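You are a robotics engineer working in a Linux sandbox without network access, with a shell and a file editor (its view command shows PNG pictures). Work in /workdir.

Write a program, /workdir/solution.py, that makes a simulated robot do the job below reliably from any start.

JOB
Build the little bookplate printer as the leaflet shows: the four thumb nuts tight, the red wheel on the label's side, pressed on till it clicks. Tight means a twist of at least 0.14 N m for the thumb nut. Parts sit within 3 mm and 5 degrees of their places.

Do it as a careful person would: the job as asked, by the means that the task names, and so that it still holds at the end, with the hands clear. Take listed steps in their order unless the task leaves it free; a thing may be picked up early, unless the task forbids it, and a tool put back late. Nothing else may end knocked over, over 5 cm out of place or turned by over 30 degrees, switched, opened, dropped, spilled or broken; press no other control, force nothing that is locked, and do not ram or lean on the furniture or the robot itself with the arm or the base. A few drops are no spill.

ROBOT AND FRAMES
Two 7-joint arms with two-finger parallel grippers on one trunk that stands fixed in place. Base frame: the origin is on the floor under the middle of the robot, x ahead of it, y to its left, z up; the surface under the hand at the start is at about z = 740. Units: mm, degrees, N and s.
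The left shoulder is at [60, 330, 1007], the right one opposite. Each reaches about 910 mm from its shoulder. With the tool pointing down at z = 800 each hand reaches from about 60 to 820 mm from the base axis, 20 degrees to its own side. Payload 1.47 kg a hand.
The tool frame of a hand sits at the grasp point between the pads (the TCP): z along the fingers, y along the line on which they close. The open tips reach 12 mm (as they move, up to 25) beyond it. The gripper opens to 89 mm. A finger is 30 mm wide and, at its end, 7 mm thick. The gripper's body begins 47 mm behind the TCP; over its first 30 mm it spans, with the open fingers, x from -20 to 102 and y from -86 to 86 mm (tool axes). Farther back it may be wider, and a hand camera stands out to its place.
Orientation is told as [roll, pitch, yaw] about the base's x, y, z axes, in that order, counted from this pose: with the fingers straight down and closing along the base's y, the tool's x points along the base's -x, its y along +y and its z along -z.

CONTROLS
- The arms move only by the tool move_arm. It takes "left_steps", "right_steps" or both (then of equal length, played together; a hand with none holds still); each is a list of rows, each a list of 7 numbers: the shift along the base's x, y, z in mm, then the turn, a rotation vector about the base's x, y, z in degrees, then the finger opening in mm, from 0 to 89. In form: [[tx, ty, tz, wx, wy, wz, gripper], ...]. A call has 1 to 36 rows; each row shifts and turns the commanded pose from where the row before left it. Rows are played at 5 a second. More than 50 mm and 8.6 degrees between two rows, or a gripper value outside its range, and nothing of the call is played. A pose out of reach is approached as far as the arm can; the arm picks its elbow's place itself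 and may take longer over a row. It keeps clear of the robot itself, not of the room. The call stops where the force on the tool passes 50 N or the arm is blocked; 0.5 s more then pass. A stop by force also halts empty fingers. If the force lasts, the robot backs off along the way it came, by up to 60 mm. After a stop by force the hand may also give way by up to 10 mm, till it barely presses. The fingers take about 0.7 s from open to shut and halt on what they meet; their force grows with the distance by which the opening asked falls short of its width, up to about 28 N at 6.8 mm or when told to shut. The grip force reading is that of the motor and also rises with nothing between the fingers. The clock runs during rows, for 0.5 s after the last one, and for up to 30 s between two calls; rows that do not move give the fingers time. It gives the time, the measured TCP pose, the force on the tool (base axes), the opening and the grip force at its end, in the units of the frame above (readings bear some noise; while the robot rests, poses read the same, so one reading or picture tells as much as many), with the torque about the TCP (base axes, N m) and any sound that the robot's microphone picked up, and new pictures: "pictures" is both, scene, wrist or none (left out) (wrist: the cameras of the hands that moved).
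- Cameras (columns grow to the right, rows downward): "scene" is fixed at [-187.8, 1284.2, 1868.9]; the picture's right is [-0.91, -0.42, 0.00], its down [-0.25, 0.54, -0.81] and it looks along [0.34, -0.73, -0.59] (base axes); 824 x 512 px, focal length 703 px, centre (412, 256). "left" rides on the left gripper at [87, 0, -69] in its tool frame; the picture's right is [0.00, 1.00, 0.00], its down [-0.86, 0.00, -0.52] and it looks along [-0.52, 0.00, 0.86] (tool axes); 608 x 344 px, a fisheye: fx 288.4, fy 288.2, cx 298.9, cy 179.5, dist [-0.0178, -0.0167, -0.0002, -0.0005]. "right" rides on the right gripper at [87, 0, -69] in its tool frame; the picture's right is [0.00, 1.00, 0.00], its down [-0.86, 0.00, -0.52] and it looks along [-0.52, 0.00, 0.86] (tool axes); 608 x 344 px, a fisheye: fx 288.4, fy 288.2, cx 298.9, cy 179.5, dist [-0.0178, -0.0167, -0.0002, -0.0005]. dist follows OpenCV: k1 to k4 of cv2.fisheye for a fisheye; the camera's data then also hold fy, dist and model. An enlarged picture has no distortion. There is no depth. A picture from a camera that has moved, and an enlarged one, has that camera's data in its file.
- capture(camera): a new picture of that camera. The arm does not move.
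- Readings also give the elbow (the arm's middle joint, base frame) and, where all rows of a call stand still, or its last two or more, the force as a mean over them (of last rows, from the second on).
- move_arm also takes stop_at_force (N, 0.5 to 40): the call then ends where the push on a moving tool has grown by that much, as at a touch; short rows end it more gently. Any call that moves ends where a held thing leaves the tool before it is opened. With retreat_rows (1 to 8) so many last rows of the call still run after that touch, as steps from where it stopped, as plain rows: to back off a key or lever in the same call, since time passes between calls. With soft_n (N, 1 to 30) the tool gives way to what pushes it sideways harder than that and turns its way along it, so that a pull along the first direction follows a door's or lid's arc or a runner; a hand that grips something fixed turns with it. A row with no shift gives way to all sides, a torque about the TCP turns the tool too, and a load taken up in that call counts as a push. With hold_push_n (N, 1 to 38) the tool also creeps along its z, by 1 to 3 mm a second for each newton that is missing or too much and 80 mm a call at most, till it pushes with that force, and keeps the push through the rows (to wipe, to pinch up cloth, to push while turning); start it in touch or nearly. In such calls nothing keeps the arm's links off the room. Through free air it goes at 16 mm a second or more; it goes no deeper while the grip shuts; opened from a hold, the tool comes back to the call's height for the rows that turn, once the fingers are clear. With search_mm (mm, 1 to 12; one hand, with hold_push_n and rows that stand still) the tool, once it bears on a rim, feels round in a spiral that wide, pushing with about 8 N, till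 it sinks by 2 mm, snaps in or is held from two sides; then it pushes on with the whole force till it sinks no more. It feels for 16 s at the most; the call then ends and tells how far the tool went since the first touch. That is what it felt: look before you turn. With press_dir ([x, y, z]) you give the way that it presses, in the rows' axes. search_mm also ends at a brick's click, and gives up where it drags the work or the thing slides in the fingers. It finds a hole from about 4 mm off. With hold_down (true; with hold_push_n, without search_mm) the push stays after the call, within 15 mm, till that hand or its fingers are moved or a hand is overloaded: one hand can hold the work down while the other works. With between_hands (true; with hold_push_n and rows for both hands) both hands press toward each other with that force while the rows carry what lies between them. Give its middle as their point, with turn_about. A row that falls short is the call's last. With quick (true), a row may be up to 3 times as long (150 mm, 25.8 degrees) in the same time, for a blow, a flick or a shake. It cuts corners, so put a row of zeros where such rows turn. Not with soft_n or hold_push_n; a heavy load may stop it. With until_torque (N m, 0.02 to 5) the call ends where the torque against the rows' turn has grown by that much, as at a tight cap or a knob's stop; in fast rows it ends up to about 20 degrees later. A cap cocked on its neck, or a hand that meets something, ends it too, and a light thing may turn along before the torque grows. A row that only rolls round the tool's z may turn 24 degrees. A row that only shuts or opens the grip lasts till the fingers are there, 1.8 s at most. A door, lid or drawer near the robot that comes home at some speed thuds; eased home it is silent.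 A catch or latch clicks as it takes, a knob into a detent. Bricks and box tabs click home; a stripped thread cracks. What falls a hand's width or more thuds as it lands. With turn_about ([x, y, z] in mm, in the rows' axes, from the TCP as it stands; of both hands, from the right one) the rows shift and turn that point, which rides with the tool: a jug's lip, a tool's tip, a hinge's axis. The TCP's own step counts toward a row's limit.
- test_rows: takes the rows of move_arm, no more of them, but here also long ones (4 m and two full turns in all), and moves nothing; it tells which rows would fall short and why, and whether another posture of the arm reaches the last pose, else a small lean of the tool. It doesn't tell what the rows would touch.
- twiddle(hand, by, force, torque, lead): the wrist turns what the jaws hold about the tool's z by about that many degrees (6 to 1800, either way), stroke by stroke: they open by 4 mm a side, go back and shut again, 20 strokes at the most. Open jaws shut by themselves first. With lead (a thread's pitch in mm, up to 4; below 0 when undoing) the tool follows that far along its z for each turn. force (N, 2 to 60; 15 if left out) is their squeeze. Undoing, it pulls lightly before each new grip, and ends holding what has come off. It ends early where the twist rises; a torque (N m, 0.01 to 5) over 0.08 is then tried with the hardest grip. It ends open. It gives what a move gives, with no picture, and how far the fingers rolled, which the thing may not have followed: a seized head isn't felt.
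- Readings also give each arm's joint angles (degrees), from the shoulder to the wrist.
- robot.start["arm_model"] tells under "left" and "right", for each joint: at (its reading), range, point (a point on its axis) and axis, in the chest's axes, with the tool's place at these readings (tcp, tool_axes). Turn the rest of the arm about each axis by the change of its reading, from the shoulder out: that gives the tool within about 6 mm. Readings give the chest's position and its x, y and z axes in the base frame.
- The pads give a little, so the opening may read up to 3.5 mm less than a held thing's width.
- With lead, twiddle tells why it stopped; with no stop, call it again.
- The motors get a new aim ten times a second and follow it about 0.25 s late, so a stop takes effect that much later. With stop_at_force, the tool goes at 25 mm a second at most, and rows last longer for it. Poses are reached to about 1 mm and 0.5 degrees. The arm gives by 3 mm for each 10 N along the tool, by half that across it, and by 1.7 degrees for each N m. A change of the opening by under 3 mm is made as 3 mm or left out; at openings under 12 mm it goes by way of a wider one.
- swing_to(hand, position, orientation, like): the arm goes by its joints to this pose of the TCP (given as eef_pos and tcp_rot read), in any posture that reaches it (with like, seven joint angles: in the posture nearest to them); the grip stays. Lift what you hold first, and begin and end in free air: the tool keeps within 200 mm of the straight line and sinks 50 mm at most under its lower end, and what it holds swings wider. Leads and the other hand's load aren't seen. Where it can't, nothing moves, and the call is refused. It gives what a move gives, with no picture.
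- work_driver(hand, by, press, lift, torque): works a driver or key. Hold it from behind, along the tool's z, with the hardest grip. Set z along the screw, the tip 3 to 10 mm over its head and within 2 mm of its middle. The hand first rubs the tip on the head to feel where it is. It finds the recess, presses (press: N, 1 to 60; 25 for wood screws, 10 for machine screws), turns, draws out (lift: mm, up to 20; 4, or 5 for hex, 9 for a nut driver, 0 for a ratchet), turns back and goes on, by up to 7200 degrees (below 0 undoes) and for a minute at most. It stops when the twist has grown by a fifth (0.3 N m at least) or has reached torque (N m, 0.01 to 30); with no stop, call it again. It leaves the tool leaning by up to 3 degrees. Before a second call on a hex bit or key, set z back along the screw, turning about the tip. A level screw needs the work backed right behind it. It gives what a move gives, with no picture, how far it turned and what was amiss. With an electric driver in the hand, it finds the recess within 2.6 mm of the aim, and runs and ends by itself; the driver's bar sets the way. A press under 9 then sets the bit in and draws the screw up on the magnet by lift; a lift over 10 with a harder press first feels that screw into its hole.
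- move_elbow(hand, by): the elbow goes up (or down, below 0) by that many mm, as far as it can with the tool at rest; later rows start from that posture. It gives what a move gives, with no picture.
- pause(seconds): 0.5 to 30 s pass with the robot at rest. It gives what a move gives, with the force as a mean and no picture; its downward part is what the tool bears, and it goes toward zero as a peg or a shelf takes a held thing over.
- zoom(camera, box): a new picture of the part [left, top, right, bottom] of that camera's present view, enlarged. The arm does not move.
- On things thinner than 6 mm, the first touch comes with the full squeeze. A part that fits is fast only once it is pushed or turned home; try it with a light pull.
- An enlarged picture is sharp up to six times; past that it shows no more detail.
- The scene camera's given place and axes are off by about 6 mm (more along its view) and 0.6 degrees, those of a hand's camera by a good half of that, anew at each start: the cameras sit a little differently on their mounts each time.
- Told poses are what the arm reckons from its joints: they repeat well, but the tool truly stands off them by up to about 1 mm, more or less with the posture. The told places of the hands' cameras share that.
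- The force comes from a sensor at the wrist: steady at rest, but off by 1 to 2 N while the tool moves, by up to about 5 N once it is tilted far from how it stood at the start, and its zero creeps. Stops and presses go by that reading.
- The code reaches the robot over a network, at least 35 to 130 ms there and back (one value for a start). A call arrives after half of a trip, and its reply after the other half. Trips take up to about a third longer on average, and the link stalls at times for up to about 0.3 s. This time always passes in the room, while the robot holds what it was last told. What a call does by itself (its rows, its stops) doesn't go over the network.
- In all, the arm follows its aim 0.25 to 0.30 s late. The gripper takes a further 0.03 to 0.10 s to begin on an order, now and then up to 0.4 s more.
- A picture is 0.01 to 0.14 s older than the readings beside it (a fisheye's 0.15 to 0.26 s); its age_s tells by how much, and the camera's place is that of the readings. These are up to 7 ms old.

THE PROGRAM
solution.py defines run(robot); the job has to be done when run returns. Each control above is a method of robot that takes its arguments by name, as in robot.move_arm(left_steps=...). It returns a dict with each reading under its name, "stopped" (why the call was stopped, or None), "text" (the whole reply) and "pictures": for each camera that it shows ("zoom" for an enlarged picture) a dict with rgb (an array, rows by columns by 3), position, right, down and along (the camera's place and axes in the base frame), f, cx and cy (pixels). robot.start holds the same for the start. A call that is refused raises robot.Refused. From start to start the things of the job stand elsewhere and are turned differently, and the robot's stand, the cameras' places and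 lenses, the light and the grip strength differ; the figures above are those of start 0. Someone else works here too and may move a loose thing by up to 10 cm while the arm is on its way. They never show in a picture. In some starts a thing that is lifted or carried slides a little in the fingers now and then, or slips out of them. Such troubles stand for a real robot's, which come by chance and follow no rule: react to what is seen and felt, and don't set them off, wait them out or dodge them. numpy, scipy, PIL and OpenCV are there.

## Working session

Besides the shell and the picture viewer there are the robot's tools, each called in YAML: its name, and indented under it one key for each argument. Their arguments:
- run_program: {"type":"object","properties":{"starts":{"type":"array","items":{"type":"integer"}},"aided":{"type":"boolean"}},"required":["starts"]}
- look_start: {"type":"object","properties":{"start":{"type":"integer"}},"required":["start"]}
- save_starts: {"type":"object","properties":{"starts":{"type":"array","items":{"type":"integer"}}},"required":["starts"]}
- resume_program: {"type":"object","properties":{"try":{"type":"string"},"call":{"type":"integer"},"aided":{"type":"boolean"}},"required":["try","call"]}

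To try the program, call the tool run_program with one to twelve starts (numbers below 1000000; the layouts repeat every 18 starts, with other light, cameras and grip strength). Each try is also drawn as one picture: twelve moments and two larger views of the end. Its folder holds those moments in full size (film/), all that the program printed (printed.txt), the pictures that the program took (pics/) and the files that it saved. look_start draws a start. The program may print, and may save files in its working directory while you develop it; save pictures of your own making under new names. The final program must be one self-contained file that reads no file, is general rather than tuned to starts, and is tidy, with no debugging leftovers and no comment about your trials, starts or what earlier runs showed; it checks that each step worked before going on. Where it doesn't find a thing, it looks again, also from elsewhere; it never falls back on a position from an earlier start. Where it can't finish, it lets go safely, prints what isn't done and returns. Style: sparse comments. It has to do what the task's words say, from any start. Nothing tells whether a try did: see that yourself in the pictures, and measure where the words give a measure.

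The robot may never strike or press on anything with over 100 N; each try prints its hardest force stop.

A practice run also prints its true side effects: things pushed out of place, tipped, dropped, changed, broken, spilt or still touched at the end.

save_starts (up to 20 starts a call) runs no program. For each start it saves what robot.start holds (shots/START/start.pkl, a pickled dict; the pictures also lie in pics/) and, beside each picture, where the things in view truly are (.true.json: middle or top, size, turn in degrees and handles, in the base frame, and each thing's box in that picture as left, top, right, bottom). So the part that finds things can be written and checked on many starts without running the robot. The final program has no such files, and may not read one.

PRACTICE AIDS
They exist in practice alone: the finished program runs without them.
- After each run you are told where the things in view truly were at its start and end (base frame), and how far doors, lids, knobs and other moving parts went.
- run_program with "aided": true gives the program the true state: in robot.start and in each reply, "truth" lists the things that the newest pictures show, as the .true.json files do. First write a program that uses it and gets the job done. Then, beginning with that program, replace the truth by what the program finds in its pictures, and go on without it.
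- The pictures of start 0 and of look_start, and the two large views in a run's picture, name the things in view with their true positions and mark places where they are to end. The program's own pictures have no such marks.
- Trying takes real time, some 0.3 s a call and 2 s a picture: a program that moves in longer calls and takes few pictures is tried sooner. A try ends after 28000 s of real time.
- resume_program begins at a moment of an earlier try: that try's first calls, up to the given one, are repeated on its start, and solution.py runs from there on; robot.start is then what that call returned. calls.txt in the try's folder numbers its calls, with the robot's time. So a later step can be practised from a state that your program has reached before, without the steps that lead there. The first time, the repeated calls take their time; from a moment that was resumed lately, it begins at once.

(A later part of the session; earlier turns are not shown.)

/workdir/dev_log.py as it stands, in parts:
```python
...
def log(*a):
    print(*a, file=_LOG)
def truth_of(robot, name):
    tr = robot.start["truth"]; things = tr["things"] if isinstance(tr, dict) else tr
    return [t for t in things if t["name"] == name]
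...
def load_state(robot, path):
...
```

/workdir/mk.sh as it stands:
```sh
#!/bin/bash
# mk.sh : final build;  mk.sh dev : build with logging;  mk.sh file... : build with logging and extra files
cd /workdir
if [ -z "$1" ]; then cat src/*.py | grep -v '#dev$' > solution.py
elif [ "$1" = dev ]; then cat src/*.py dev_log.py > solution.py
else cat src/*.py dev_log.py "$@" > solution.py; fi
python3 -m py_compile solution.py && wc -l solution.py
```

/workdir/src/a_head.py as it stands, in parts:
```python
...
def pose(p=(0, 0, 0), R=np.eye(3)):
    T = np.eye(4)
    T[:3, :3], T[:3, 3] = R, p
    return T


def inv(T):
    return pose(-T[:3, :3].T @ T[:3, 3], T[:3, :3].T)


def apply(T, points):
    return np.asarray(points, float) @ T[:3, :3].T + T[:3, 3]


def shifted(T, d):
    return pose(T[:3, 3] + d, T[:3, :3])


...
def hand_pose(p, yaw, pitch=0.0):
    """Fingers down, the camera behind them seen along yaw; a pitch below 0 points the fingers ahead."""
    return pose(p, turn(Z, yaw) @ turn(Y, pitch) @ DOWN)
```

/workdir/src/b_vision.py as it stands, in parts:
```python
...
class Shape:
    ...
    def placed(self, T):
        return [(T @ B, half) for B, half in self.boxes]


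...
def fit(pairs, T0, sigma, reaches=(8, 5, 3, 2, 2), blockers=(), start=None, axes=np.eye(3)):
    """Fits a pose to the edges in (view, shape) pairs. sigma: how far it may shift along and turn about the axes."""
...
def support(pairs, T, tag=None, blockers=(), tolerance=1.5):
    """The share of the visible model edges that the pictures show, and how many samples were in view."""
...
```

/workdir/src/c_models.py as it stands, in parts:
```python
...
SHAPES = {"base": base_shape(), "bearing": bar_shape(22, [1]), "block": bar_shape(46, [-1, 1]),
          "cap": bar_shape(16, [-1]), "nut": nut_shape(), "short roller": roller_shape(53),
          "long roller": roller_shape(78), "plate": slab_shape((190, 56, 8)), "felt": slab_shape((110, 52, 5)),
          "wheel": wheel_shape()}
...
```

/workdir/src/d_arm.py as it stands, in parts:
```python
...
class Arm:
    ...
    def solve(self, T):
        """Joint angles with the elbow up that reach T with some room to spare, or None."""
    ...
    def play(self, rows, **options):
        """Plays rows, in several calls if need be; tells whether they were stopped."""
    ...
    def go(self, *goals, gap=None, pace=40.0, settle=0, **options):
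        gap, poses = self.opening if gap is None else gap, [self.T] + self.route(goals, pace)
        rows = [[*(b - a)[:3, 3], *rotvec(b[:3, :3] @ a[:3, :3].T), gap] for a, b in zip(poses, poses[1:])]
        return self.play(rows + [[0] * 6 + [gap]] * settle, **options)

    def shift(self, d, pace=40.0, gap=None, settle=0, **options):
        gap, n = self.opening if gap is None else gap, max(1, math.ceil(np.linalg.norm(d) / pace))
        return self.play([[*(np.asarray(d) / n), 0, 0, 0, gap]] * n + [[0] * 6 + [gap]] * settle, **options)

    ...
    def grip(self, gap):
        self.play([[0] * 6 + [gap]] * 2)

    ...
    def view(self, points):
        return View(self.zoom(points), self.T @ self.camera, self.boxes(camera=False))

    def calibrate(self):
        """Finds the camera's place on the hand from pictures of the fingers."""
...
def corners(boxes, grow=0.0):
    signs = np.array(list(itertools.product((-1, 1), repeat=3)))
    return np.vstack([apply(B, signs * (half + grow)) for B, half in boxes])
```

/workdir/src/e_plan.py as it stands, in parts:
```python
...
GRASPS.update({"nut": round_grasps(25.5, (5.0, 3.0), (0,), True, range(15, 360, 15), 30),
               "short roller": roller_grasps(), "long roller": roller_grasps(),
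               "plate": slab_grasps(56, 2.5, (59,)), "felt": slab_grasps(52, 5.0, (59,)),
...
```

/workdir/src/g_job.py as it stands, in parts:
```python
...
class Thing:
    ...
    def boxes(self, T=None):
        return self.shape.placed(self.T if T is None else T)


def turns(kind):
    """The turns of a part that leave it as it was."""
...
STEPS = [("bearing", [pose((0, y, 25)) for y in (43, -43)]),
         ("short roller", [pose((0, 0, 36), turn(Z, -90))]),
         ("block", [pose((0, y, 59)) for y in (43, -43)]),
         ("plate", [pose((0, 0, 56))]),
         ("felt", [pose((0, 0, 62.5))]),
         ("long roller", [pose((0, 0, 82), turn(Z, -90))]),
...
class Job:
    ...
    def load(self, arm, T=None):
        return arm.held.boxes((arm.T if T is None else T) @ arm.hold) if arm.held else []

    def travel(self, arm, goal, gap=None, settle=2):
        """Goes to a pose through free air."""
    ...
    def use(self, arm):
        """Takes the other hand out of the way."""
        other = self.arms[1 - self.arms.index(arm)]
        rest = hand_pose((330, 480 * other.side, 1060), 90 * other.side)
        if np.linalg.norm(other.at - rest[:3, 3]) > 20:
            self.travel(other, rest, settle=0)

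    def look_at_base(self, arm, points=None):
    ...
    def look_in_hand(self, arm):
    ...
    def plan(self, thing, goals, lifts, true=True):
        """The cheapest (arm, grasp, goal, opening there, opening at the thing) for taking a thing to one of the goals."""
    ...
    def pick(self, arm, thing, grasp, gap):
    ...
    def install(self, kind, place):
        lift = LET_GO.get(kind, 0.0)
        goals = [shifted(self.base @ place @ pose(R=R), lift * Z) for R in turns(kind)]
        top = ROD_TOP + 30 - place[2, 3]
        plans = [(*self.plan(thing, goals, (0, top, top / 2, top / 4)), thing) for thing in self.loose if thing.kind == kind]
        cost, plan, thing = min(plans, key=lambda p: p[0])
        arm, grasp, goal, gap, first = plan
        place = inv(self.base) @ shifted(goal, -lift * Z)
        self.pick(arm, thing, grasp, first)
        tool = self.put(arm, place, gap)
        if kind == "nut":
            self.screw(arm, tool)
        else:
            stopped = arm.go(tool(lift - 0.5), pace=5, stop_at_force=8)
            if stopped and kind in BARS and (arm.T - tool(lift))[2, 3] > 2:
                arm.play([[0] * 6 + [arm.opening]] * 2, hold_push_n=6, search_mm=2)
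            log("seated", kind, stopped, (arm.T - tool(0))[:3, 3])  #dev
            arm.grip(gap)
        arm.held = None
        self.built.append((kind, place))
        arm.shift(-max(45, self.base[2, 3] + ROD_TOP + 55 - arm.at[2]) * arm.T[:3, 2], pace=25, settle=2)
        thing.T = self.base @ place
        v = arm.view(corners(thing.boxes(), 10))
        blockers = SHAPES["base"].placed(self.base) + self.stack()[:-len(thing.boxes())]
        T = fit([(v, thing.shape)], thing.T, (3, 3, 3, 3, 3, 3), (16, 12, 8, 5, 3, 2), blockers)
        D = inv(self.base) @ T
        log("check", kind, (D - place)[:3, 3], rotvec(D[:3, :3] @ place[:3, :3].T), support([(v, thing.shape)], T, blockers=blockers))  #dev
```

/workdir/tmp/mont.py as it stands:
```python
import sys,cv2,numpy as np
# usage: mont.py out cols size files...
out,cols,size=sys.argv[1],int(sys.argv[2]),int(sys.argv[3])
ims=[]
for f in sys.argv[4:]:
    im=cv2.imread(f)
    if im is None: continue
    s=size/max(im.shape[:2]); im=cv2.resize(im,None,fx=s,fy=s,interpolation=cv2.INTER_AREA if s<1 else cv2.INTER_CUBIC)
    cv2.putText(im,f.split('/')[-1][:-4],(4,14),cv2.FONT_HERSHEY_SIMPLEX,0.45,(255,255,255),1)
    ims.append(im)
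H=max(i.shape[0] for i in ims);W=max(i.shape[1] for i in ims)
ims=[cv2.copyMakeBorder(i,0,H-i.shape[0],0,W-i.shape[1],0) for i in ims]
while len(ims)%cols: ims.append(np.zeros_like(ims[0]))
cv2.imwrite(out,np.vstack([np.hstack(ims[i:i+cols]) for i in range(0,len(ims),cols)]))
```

View /workdir/tmp/a.png

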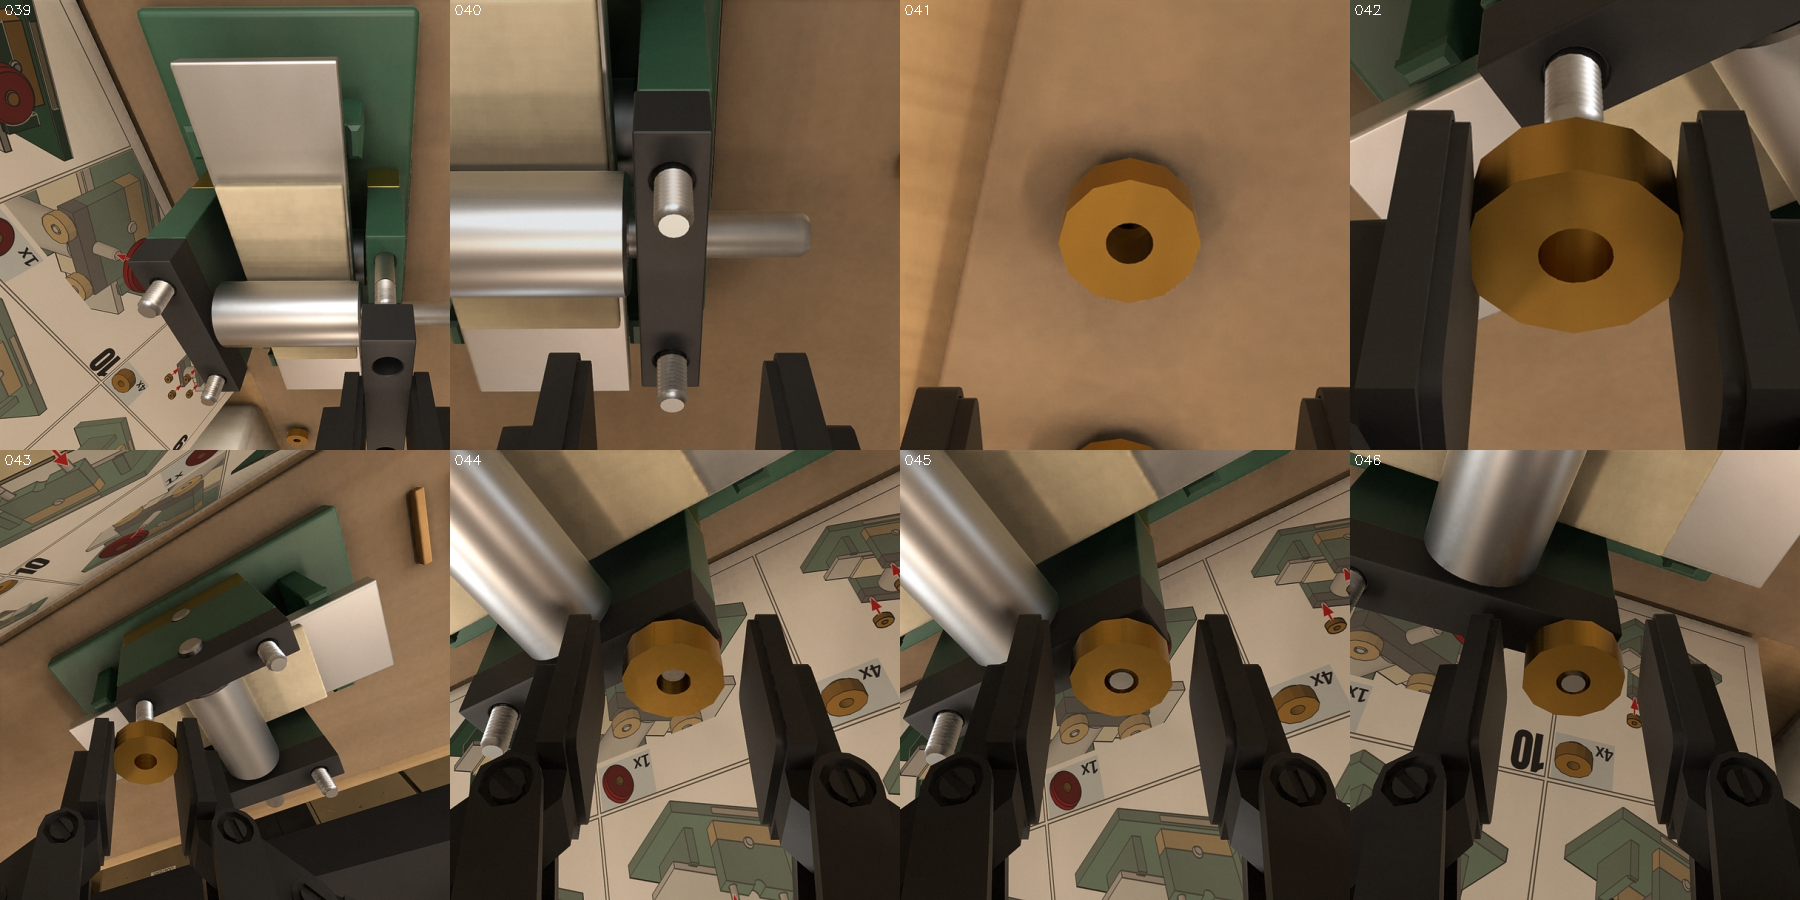

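```bash
cd /workdir && cat > tmp/exp6.py <<'E'
def run(robot):
    job = load_state(robot, "/workdir/runs/017_start37/state_cap1.pkl")
    kind, (place,) = STEPS[8]
    place = shifted(place, [0, 0, -1])
    thing = [t for t in job.loose if t.kind == kind][0]
    goals = [job.base @ place @ pose((0, 0, 8), R) for R in turns(kind)]
    cost, (arm, grasp, goal, gap, first) = job.plan(thing, goals, (0, 40))
    place = inv(job.base) @ goal @ pose((0, 0, -8))
    job.pick(arm, thing, grasp, first)
    tool = lambda out: job.base @ place @ pose((0, 0, out)) @ inv(arm.hold)
    job.travel(arm, tool(50))
    job.look_in_hand(arm); job.look_at_base(arm)
    R = job.base @ [p for k, p in job.built if k == "long roller"][0]
    v = arm.view(apply(R, [(x, y, z) for x in (30, 85) for y in (-20, 20) for z in (-20, 20)]))
    blockers = [b for k, p in job.built if k != "long roller" for b in SHAPES[k].placed(job.base @ p)] + job.load(arm)
    R2 = fit([(v, SHAPES["long roller"])], R, (1, 1, 1, .3, .3, .3), blockers=blockers)
    log("roller", (R2 - R)[:3, 3], support([(v, SHAPES["long roller"])], R2, blockers=blockers))
    arm.go(tool(30), settle=1)
    way = -(job.base @ place)[:3, 2]
    rel = lambda: (inv(job.base @ place) @ arm.T @ arm.hold)[:3, 3]
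    log("before", rel())
    st = arm.go(tool(-6), pace=4, stop_at_force=6)
    log("touch", st, rel())
    for F in (8, 14, 20, 26):
        arm.play([[0] * 6 + [arm.opening]] * 6, hold_push_n=F, press_dir=[float(x) for x in way], **({"search_mm": 3} if F == 8 else {}))
        log("pushed", F, rel(), arm.force, arm.reply["text"][-300:].replace("\n", " | "))
    arm.shift(-6 * way, settle=2)
    log("pulled", rel(), arm.force)
    arm.grip(72); arm.held = None
    arm.shift(-50 * arm.T[:3, 2], settle=2)
    job.look_at_base(arm)
    job.travel(arm, hand_pose(apply(job.base, [0, -70, 170]), 270))
    arm.view(corners(thing.boxes(job.base @ place), 30))
E
./mk.sh tmp/exp6.py
```

```text
908 solution.py
```

resume_program:
  try: "017_start37"
  call: 186

```text
start 37: the program ran to its end; ended at 383 s after 27 calls; force stops 0; side effects: none; picture: runs/018_start37/film.png
truly, at the start (base frame, mm): printer base middle [535.0, -60.0, 805.0], turned -90.0 degrees; lower bearing middle [585.0, 125.0, 760.0], turned -90.0 degrees; lower bearing middle [375.0, 49.0, 760.0], turned 177.0 degrees; side block middle [575.0, 285.0, 772.0], turned -170.0 degrees; side block middle [460.0, 91.0, 772.0], turned 0.0 degrees; bearing cap middle [371.0, 360.0, 757.0], turned 113.0 degrees; bearing cap middle [466.0, 204.0, 757.0], turned -50.0 degrees; short roller middle [550.0, -300.0, 767.0], turned -90.0 degrees; long roller middle [537.0, -225.0, 767.0], turned -90.0 degrees; bed plate middle [395.0, -320.0, 761.0], turned -90.0 degrees; felt pad middle [388.0, -60.0, 759.0], turned -90.0 degrees; thumb nut middle [593.0, 210.0, 755.0], turned 132.0 degrees; thumb nut middle [494.0, 341.0, 755.0], turned -135.0 degrees; thumb nut middle [428.0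, 326.0, 755.0], turned 41.0 degrees; thumb nut middle [532.0, 202.0, 755.0], turned 116.0 degrees; hand wheel middle [565.0, -457.0, 763.0], turned 32.0 degrees
truly, at the end (base frame, mm): printer base middle [536.0, -60.0, 805.0], turned -90.0 degrees; lower bearing middle [493.0, -60.0, 774.0], turned -90.0 degrees; lower bearing middle [579.0, -60.0, 774.0], turned 90.0 degrees; side block middle [580.0, -60.0, 808.0], turned 90.0 degrees; side block middle [493.0, -59.0, 808.0], turned -91.0 degrees; bearing cap middle [493.0, -59.0, 839.0], turned 89.0 degrees; bearing cap middle [580.0, -60.0, 839.0], turned -90.0 degrees; short roller middle [536.0, -60.0, 784.0], turned -91.0 degrees; long roller middle [526.0, -59.0, 830.0], turned -91.0 degrees; bed plate middle [536.0, -59.0, 805.0], turned -90.0 degrees; felt pad middle [536.0, -60.0, 811.0], turned -90.0 degrees; thumb nut middle [593.0, 210.0, 755.0], turned 132.0 degrees; thumb nut middle [494.0, 341.0, 755.0], turned -135.0 degrees; thumb nut middle [428.0, 326.0, 755.0], turned 41.0 degrees; thumb nut middle [532.0, 202.0, 755.0], turned 116.0 degrees; hand wheel middle [461.0, -58.0, 830.0], turned -91.0 degrees
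```

```bash
cd /workdir && R=$(ls -d runs/018*); grep -v '^  view' $R/log.txt | sed 's/q \[[^]]*\]//' | cut -c1-300 | tail -32; ls $R/v/*.png | xargs python3 tmp/mont.py tmp/a.png 3 500
```

```text
look wheel [ 564.87 -457.    770.54] [-0.13  0.    1.04] [-0.02 -0.19  0.  ] 0.89 128
    337.5 r [ 541.4 -446.   796.6] yaw 152.0 [-0.08 45.  ] F [ 1.6  1.3 -0.1] M [-0.13  0.16 -0.22] gap 72.4  
    338.5 r [ 541.6 -443.6  796.6] yaw 151.9 [-0.08 45.  ] F [1.5 1.6 0. ] M [-0.17  0.15 -0.26] gap 72.4  
    339.5 r [ 542.  -445.1  796.8] yaw 151.9 [-0.23 45.5 ] F [2.2 1.8 0.2] M [-0.17  0.25 -0.31] gap 72.4  
    341.2 r [ 556.8 -452.5  779.5] yaw 152.0 [-0.08 45.  ] F [1.4 1.6 0. ] M [-0.16  0.15 -0.24] gap 72.4  
    343.1 r [ 556.7 -452.6  779.6] yaw 152.0 [ 0. 45.] F [1.4 1.9 0.2] M [-0.2   0.17 -0.28] gap 57.5  
    344.4 r [ 555.8 -452.7  829.3] yaw 151.9 [-0.08 45.  ] F [ 1.8  1.3 -0.3] M [-0.12  0.2  -0.24] gap 57.5  
travel right [402.47 -63.14 838.22] lift 30 0 spare 0.0
    352.6 r [412.2 -84.9 868.4] yaw -17.1 [ 15.74 -39.2 ] F [ 1.5  1.8 -0.2] M [-0.19  0.18 -0.16] gap 57.5  
    354.3 r [404.8 -63.8 839. ] yaw -5.9 [ 16.6 -44.2] F [1.8 2.1 0.1] M [-0.2   0.24 -0.17] gap 57.5  
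in hand wheel [ 0.49 -0.01 -0.14] [0.05 0.08 0.05] 0.82 120
base [535.33 -60.61 748.86] [  0.15  -0.17 -90.03] 0.82 308 tops (0.0, 0)
roller [0. 0. 0.] (0.0, 0)
    355.6 r [422.8 -63.2 838.4] yaw -6.0 [ 16.62 -44.1 ] F [ 1.8  2.5 -0.1] M [-0.24  0.22 -0.22] gap 57.5  
before [ 0.29 -0.08 30.1 ]
    357.1 r [431.2 -63.1 838.3] yaw -6.0 [ 16.6 -44.2] F [1.5 2.4 0.2] M [-0.23  0.22 -0.2 ] gap 57.5  stopped in row 5 (right hand): the force on the tool changed by as much as was asked; the commanded pose now lies on the row's line, as far along as the tool got
touch True [ 0.31 -0.22 21.68]
    368.1 r [442.7 -60.7 840.9] yaw -7.2 [ 17.36 -42.84] F [ 1.3  1.1 -2.5] M [-0.24  0.24 -0.23] gap 57.5  the right tool went since the first touch: [0.4, 2.2, 2.5] | stopped in row 6 (right hand): it sank and bears again, or is held from two sides; the commanded pose is now the measured one
pushed 8 [-3.11 -0.23 10.34] [ 1.3  1.1 -2.5]  -150.0] | the right tool went since the first touch: [0.4, 2.2, 2.5] | chest position: [-0.0, 0.1, 1007.0] | chest axes: [[1.0, 0.0, 0.0], [0.0, 1.0, 0.0001], [0.0, -0.0001, 1.0]] | stopped in row 6 (right hand): it sank and bears again, or is held from
    369.9 r [443.5 -60.3 839.6] yaw -6.8 [ 17.03 -42.39] F [-14.4  -4.1   4. ] M [-0.3   0.33 -0.28] gap 57.5  
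pushed 14 [-2.42 -1.51  9.64] [-14.4  -4.1   4. ] nger_force: 27.8 | right_joint angles: [-42.0, 13.7, 77.9, 145.2, -120.7, 28.1, -29.6] | right_elbow: [154.1, -345.2, 1288.9] | right joints allow a turn about the tool's z of: [260.0, -150.0] | chest position: [-0.4, 0.1, 1007.0] | chest axes: [[1.0
    371.7 r [444.9 -60.7 839.2] yaw -6.7 [ 16.99 -42.18] F [-18.6  -7.1   7.1] M [-0.32  0.39 -0.24] gap 57.5  heard: snap
pushed 20 [-1.84 -1.54  8.29] [-18.6  -7.1   7.1] 27.5 | right_joint angles: [-41.8, 14.0, 77.3, 145.0, -120.6, 27.9, -30.2] | right_elbow: [155.1, -346.9, 1288.0] | right joints allow a turn about the tool's z of: [260.0, -150.0] | chest position: [-0.5, 0.0, 1007.0] | chest axes: [[1.0, 0.0, 0.000
    373.5 r [446.2 -60.5 839.1] yaw -6.5 [ 16.88 -41.86] F [-25.   -8.2   7.3] M [-0.29  0.44 -0.28] gap 57.5  
pushed 26 [-1.88 -1.8   7.05] [-25.   -8.2   7.3] ger_force: 27.2 | right_joint angles: [-41.3, 14.6, 76.6, 144.6, -120.3, 27.7, -31.2] | right_elbow: [157.9, -348.0, 1288.1] | right joints allow a turn about the tool's z of: [260.0, -150.0] | chest position: [-0.7, -0.3, 1007.0] | chest axes: [[1.0
    374.7 r [446.2 -60.4 839.3] yaw -6.7 [ 17.01 -42.08] F [-14.6  -4.5   2. ] M [-0.24  0.47 -0.15] gap 57.5  
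pulled [-2.11 -1.7   7.  ] [-14.6  -4.5   2. ]
    376.4 r [446.  -60.5 839.3] yaw -6.6 [ 17.01 -42.08] F [1.3 2.2 0.5] M [-0.23  0.19 -0.2 ] gap 72.1  
    377.8 r [420.2 -70.1 877. ] yaw -7.1 [ 17.6  -42.86] F [1.6 2.5 0.7] M [-0.24  0.23 -0.21] gap 72.1  
base [537.59 -60.56 748.67] [  0.14  -0.21 -90.22] 0.90 343 tops (0.0, 0)
travel right [466.92 -60.17 918.39] lift 0 0 spare 0.0
    382.9 r [466.2 -59.7 917.9] yaw 270.0 [-0.1 -0.2] F [1.  0.2 0.3] M [-0.02  0.15  0.  ] gap 72.1  
```

View /workdir/tmp/a.png

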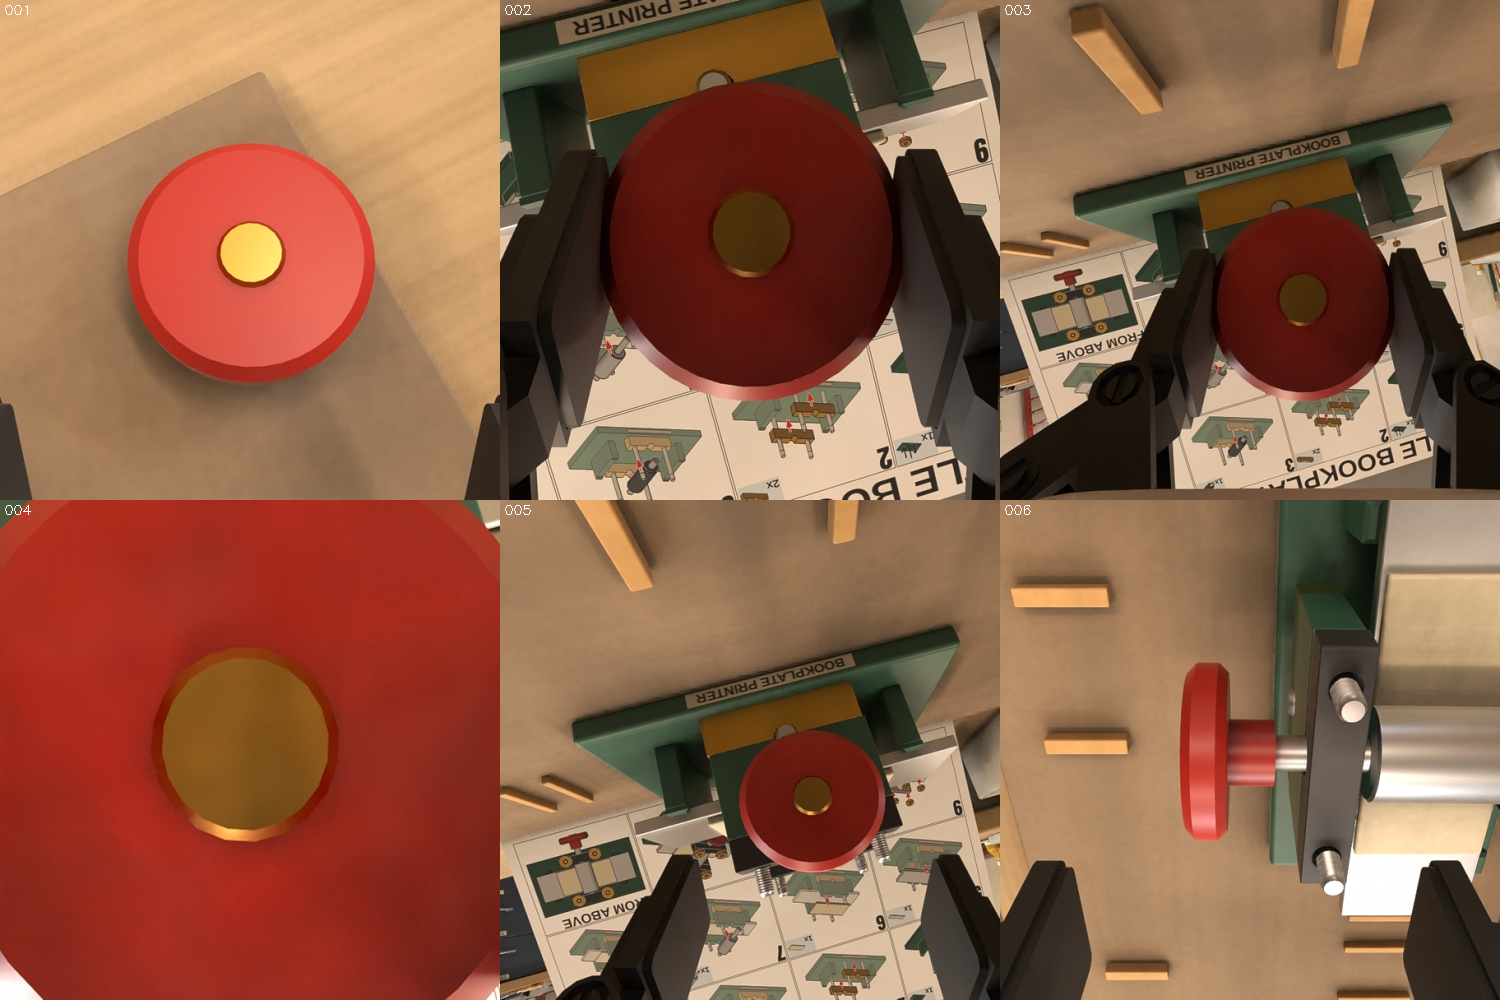

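```bash
cd /workdir && cat > tmp/exp7.py <<'E'
def run(robot):
    job = Job(robot)
    b = truth_of(robot, "printer base")[0]
    x, y, _ = b["centre"]
    for arm in job.arms:
        arm.calibrate()
    for arm in job.arms[::-1]:
        job.use(arm)
        for dy in ((480, 360, 240, 120, 0) if arm.side > 0 else (-480, -360, -240, -120)):
            T = hand_pose([0, 0, 0], 90 * arm.side, 12)
            point = np.array([x - 45, y + dy, 750])
            T[:3, 3] = point + 340 * Z - T[:3, :3] @ arm.camera[:3, 3]
            while arm.solve(T) is None:
                T[0, 3] -= 15
            arm.go(T, gap=89, settle=2)
            arm.view([point + [a, c, 0] for a in (-240, 240) for c in (-70, 70)])
E
./mk.sh tmp/exp7.py
```

```text
891 solution.py
```

run_program:
  starts: [18,20,22,26,30,31]
  aided: true

```text
start 18: the program ran to its end; ended at 35 s after 32 calls; force stops 0; side effects: none; picture: runs/019_start18/film.png
truly, at the start (base frame, mm): printer base middle [535.0, -60.0, 805.0], turned -90.0 degrees; lower bearing middle [535.0, 78.0, 760.0], turned -171.0 degrees; lower bearing middle [446.0, 288.0, 760.0], turned -40.0 degrees; side block middle [585.0, 245.0, 772.0], turned -90.0 degrees; side block middle [383.0, 89.0, 772.0], turned 55.0 degrees; bearing cap middle [398.0, 392.0, 748.0], turned -1.0 degrees; bearing cap middle [504.0, 150.0, 757.0], turned -45.0 degrees; short roller middle [550.0, -300.0, 767.0], turned -90.0 degrees; long roller middle [537.0, -225.0, 767.0], turned -90.0 degrees; bed plate middle [395.0, -320.0, 761.0], turned -90.0 degrees; felt pad middle [388.0, -60.0, 759.0], turned -90.0 degrees; thumb nut middle [441.0, 48.0, 755.0], turned -90.0 degrees; thumb nut middle [353.0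, 168.0, 755.0], turned -169.0 degrees; thumb nut middle [332.0, 295.0, 750.0], turned -38.0 degrees; thumb nut middle [575.0, 338.0, 755.0], turned 65.0 degrees; hand wheel middle [600.0, -422.0, 763.0], turned 67.0 degrees
truly, at the end (base frame, mm): printer base middle [535.0, -60.0, 805.0], turned -90.0 degrees; lower bearing middle [535.0, 78.0, 760.0], turned -171.0 degrees; lower bearing middle [446.0, 288.0, 760.0], turned -40.0 degrees; side block middle [585.0, 245.0, 772.0], turned -90.0 degrees; side block middle [383.0, 89.0, 772.0], turned 55.0 degrees; bearing cap middle [398.0, 392.0, 748.0], turned -1.0 degrees; bearing cap middle [504.0, 150.0, 757.0], turned -45.0 degrees; short roller middle [550.0, -300.0, 767.0], turned -90.0 degrees; long roller middle [537.0, -225.0, 767.0], turned -90.0 degrees; bed plate middle [395.0, -320.0, 761.0], turned -90.0 degrees; felt pad middle [388.0, -60.0, 759.0], turned -90.0 degrees; thumb nut middle [441.0, 48.0, 755.0], turned -90.0 degrees; thumb nut middle [353.0, 168.0, 755.0], turned -169.0 degrees; thumb nut middle [332.0, 295.0, 750.0], turned -38.0 degrees; thumb nut middle [575.0, 338.0, 755.0], turned 65.0 degrees; hand wheel middle [600.0, -422.0, 763.0], turned 67.0 degrees

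start 20: the program ran to its end; ended at 36 s after 32 calls; force stops 0; side effects: none; picture: runs/019_start20/film.png
truly, at the start (base frame, mm): printer base middle [609.0, -57.0, 805.0], turned 105.0 degrees; lower bearing middle [653.0, 143.0, 760.0], turned -176.0 degrees; lower bearing middle [538.0, 137.0, 760.0], turned 74.0 degrees; side block middle [708.0, 279.0, 772.0], turned 95.0 degrees; side block middle [447.0, 346.0, 772.0], turned 74.0 degrees; bearing cap middle [557.0, 367.0, 756.0], turned -97.0 degrees; bearing cap middle [506.0, 371.0, 756.0], turned -86.0 degrees; short roller middle [650.0, -300.0, 767.0], turned -90.0 degrees; long roller middle [637.0, -225.0, 767.0], turned -90.0 degrees; bed plate middle [495.0, -320.0, 761.0], turned -90.0 degrees; felt pad middle [488.0, -60.0, 759.0], turned -90.0 degrees; thumb nut middle [499.0, 218.0, 755.0], turned -74.0 degrees; thumb nut middle [432.0, 88.0, 751.0], turned -116.0 degrees; thumb nut middle [608.0, 354.0, 755.0], turned -38.0 degrees; thumb nut middle [658.0, 249.0, 755.0], turned 44.0 degrees; hand wheel middle [626.0, -445.0, 763.0], turned -92.0 degrees
truly, at the end (base frame, mm): printer base middle [609.0, -57.0, 805.0], turned 105.0 degrees; lower bearing middle [653.0, 143.0, 760.0], turned -176.0 degrees; lower bearing middle [538.0, 137.0, 760.0], turned 74.0 degrees; side block middle [708.0, 279.0, 772.0], turned 95.0 degrees; side block middle [447.0, 346.0, 772.0], turned 74.0 degrees; bearing cap middle [557.0, 367.0, 756.0], turned -97.0 degrees; bearing cap middle [506.0, 371.0, 756.0], turned -86.0 degrees; short roller middle [650.0, -300.0, 767.0], turned -90.0 degrees; long roller middle [637.0, -225.0, 767.0], turned -90.0 degrees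; bed plate middle [495.0, -320.0, 761.0], turned -90.0 degrees; felt pad middle [488.0, -60.0, 759.0], turned -90.0 degrees; thumb nut middle [499.0, 218.0, 755.0], turned -74.0 degrees; thumb nut middle [432.0, 88.0, 751.0], turned -116.0 degrees; thumb nut middle [608.0, 354.0, 755.0], turned -38.0 degrees; thumb nut middle [658.0, 249.0, 755.0], turned 44.0 degrees; hand wheel middle [626.0, -445.0, 763.0], turned -92.0 degrees

start 22: the program ran to its end; ended at 35 s after 32 calls; force stops 0; side effects: none; picture: runs/019_start22/film.png
truly, at the start (base frame, mm): printer base middle [480.0, 73.0, 805.0], turned -90.0 degrees; lower bearing middle [531.0, 258.0, 760.0], turned -90.0 degrees; lower bearing middle [401.0, 379.0, 760.0], turned -90.0 degrees; side block middle [323.0, 341.0, 772.0], turned 47.0 degrees; side block middle [418.0, 267.0, 772.0], turned 2.0 degrees; bearing cap middle [317.0, 252.0, 757.0], turned -142.0 degrees; bearing cap middle [457.0, 467.0, 757.0], turned -19.0 degrees; short roller middle [495.0, -167.0, 767.0], turned -90.0 degrees; long roller middle [482.0, -92.0, 767.0], turned -90.0 degrees; bed plate middle [340.0, -186.0, 761.0], turned -90.0 degrees; felt pad middle [333.0, 74.0, 759.0], turned -90.0 degrees; thumb nut middle [536.0, 410.0, 755.0], turned 135.0 degrees; thumb nut middle [277.0, 483.0, 750.0], turned -30.0 degrees; thumb nut middle [349.0, 494.0, 755.0], turned -60.0 degrees; thumb nut middle [414.0, 214.0, 755.0], turned 34.0 degrees; hand wheel middle [536.0, -267.0, 763.0], turned 16.0 degrees
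truly, at the end (base frame, mm): printer base middle [480.0, 73.0, 805.0], turned -90.0 degrees; lower bearing middle [531.0, 258.0, 760.0], turned -90.0 degrees; lower bearing middle [401.0, 379.0, 760.0], turned -90.0 degrees; side block middle [323.0, 341.0, 772.0], turned 47.0 degrees; side block middle [418.0, 267.0, 772.0], turned 2.0 degrees; bearing cap middle [317.0, 252.0, 757.0], turned -142.0 degrees; bearing cap middle [457.0, 467.0, 757.0], turned -19.0 degrees; short roller middle [495.0, -167.0, 767.0], turned -90.0 degrees; long roller middle [482.0, -92.0, 767.0], turned -90.0 degrees; bed plate middle [340.0, -186.0, 761.0], turned -90.0 degrees; felt pad middle [333.0, 74.0, 759.0], turned -90.0 degrees; thumb nut middle [536.0, 410.0, 755.0], turned 135.0 degrees; thumb nut middle [277.0, 483.0, 750.0], turned -30.0 degrees; thumb nut middle [349.0, 494.0, 755.0], turned -60.0 degrees; thumb nut middle [414.0, 214.0, 755.0], turned 34.0 degrees; hand wheel middle [536.0, -267.0, 763.0], turned 16.0 degrees

start 26: the program ran to its end; ended at 38 s after 32 calls; force stops 0; side effects: none; picture: runs/019_start26/film.png
truly, at the start (base frame, mm): printer base middle [502.0, 28.0, 805.0], turned -83.0 degrees; lower bearing middle [580.0, 204.0, 760.0], turned 120.0 degrees; lower bearing middle [387.0, 466.0, 760.0], turned 36.0 degrees; side block middle [495.0, 421.0, 772.0], turned -72.0 degrees; side block middle [518.0, 207.0, 772.0], turned -94.0 degrees; bearing cap middle [468.0, 309.0, 757.0], turned -26.0 degrees; bearing cap middle [537.0, 316.0, 757.0], turned -84.0 degrees; short roller middle [546.0, -196.0, 767.0], turned -90.0 degrees; long roller middle [534.0, -121.0, 767.0], turned -90.0 degrees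; bed plate middle [391.0, -215.0, 761.0], turned -90.0 degrees; felt pad middle [385.0, 45.0, 759.0], turned -90.0 degrees; thumb nut middle [325.0, 308.0, 752.0], turned -86.0 degrees; thumb nut middle [456.0, 226.0, 755.0], turned -19.0 degrees; thumb nut middle [331.0, 367.0, 751.0], turned -56.0 degrees; thumb nut middle [365.0, 170.0, 755.0], turned -94.0 degrees; hand wheel middle [477.0, -360.0, 763.0], turned 47.0 degrees
truly, at the end (base frame, mm): printer base middle [502.0, 28.0, 805.0], turned -83.0 degrees; lower bearing middle [580.0, 204.0, 760.0], turned 120.0 degrees; lower bearing middle [387.0, 466.0, 760.0], turned 36.0 degrees; side block middle [495.0, 421.0, 772.0], turned -72.0 degrees; side block middle [518.0, 207.0, 772.0], turned -94.0 degrees; bearing cap middle [468.0, 309.0, 757.0], turned -26.0 degrees; bearing cap middle [537.0, 316.0, 757.0], turned -84.0 degrees; short roller middle [546.0, -196.0, 767.0], turned -90.0 degrees; long roller middle [534.0, -121.0, 767.0], turned -90.0 degrees; bed plate middle [391.0, -215.0, 761.0], turned -90.0 degrees; felt pad middle [385.0, 45.0, 759.0], turned -90.0 degrees; thumb nut middle [325.0, 308.0, 752.0], turned -86.0 degrees; thumb nut middle [456.0, 226.0, 755.0], turned -19.0 degrees; thumb nut middle [331.0, 367.0, 751.0], turned -56.0 degrees; thumb nut middle [365.0, 170.0, 755.0], turned -94.0 degrees; hand wheel middle [477.0, -360.0, 763.0], turned 47.0 degrees

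start 30: the program ran to its end; ended at 38 s after 32 calls; force stops 0; side effects: none; picture: runs/019_start30/film.png
truly, at the start (base frame, mm): printer base middle [685.0, 40.0, 805.0], turned -90.0 degrees; lower bearing middle [740.0, 283.0, 760.0], turned 108.0 degrees; lower bearing middle [725.0, 403.0, 760.0], turned 173.0 degrees; side block middle [519.0, 332.0, 772.0], turned 172.0 degrees; side block middle [571.0, 135.0, 772.0], turned 158.0 degrees; bearing cap middle [658.0, 394.0, 757.0], turned -94.0 degrees; bearing cap middle [528.0, 482.0, 754.0], turned 151.0 degrees; short roller middle [700.0, -200.0, 767.0], turned -90.0 degrees; long roller middle [687.0, -125.0, 767.0], turned -90.0 degrees; bed plate middle [545.0, -220.0, 761.0], turned -90.0 degrees; felt pad middle [538.0, 40.0, 759.0], turned -90.0 degrees; thumb nut middle [625.0, 280.0, 755.0], turned 16.0 degrees; thumb nut middle [629.0, 192.0, 755.0], turned 2.0 degrees; thumb nut middle [672.0, 242.0, 755.0], turned -124.0 degrees; thumb nut middle [540.0, 424.0, 755.0], turned 179.0 degrees; hand wheel middle [713.0, -263.0, 763.0], turned -168.0 degrees
truly, at the end (base frame, mm): printer base middle [685.0, 40.0, 805.0], turned -90.0 degrees; lower bearing middle [740.0, 283.0, 760.0], turned 108.0 degrees; lower bearing middle [725.0, 403.0, 760.0], turned 173.0 degrees; side block middle [519.0, 332.0, 772.0], turned 172.0 degrees; side block middle [571.0, 135.0, 772.0], turned 158.0 degrees; bearing cap middle [658.0, 394.0, 757.0], turned -94.0 degrees; bearing cap middle [528.0, 482.0, 754.0], turned 151.0 degrees; short roller middle [700.0, -200.0, 767.0], turned -90.0 degrees; long roller middle [687.0, -125.0, 767.0], turned -90.0 degrees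; bed plate middle [545.0, -220.0, 761.0], turned -90.0 degrees; felt pad middle [538.0, 40.0, 759.0], turned -90.0 degrees; thumb nut middle [625.0, 280.0, 755.0], turned 16.0 degrees; thumb nut middle [629.0, 192.0, 755.0], turned 2.0 degrees; thumb nut middle [672.0, 242.0, 755.0], turned -124.0 degrees; thumb nut middle [540.0, 424.0, 755.0], turned 179.0 degrees; hand wheel middle [713.0, -263.0, 763.0], turned -168.0 degrees

start 31: the program ran to its end; ended at 42 s after 32 calls; force stops 0; side effects: none; picture: runs/019_start31/film.png
truly, at the start (base frame, mm): printer base middle [585.0, 90.0, 805.0], turned -90.0 degrees; lower bearing middle [385.0, 443.0, 759.0], turned 116.0 degrees; lower bearing middle [530.0, 517.0, 760.0], turned 175.0 degrees; side block middle [571.0, 464.0, 772.0], turned -180.0 degrees; side block middle [462.0, 183.0, 772.0], turned 18.0 degrees; bearing cap middle [568.0, 341.0, 757.0], turned -5.0 degrees; bearing cap middle [459.0, 373.0, 757.0], turned 102.0 degrees; short roller middle [600.0, -150.0, 767.0], turned -90.0 degrees; long roller middle [587.0, -75.0, 767.0], turned -90.0 degrees; bed plate middle [445.0, -170.0, 761.0], turned -90.0 degrees; felt pad middle [438.0, 90.0, 759.0], turned -90.0 degrees; thumb nut middle [403.0, 348.0, 755.0], turned -46.0 degrees; thumb nut middle [623.0, 412.0, 755.0], turned -131.0 degrees; thumb nut middle [428.0, 529.0, 748.0], turned -104.0 degrees; thumb nut middle [461.0, 289.0, 755.0], turned 125.0 degrees; hand wheel middle [665.0, -228.0, 763.0], turned 53.0 degrees
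truly, at the end (base frame, mm): printer base middle [585.0, 90.0, 805.0], turned -90.0 degrees; lower bearing middle [385.0, 443.0, 759.0], turned 116.0 degrees; lower bearing middle [530.0, 517.0, 760.0], turned 175.0 degrees; side block middle [571.0, 464.0, 772.0], turned -180.0 degrees; side block middle [462.0, 183.0, 772.0], turned 18.0 degrees; bearing cap middle [568.0, 341.0, 757.0], turned -5.0 degrees; bearing cap middle [459.0, 373.0, 757.0], turned 102.0 degrees; short roller middle [600.0, -150.0, 767.0], turned -90.0 degrees; long roller middle [587.0, -75.0, 767.0], turned -90.0 degrees; bed plate middle [445.0, -170.0, 761.0], turned -90.0 degrees; felt pad middle [438.0, 90.0, 759.0], turned -90.0 degrees; thumb nut middle [403.0, 348.0, 755.0], turned -46.0 degrees; thumb nut middle [623.0, 412.0, 755.0], turned -131.0 degrees; thumb nut middle [428.0, 529.0, 748.0], turned -104.0 degrees; thumb nut middle [461.0, 289.0, 755.0], turned 125.0 degrees; hand wheel middle [665.0, -228.0, 763.0], turned 53.0 degrees
```

```bash
cd /workdir; python3 tmp/mont.py tmp/a.png 5 390 runs/019_start20/v/*.png
```

```text
(no output)
```

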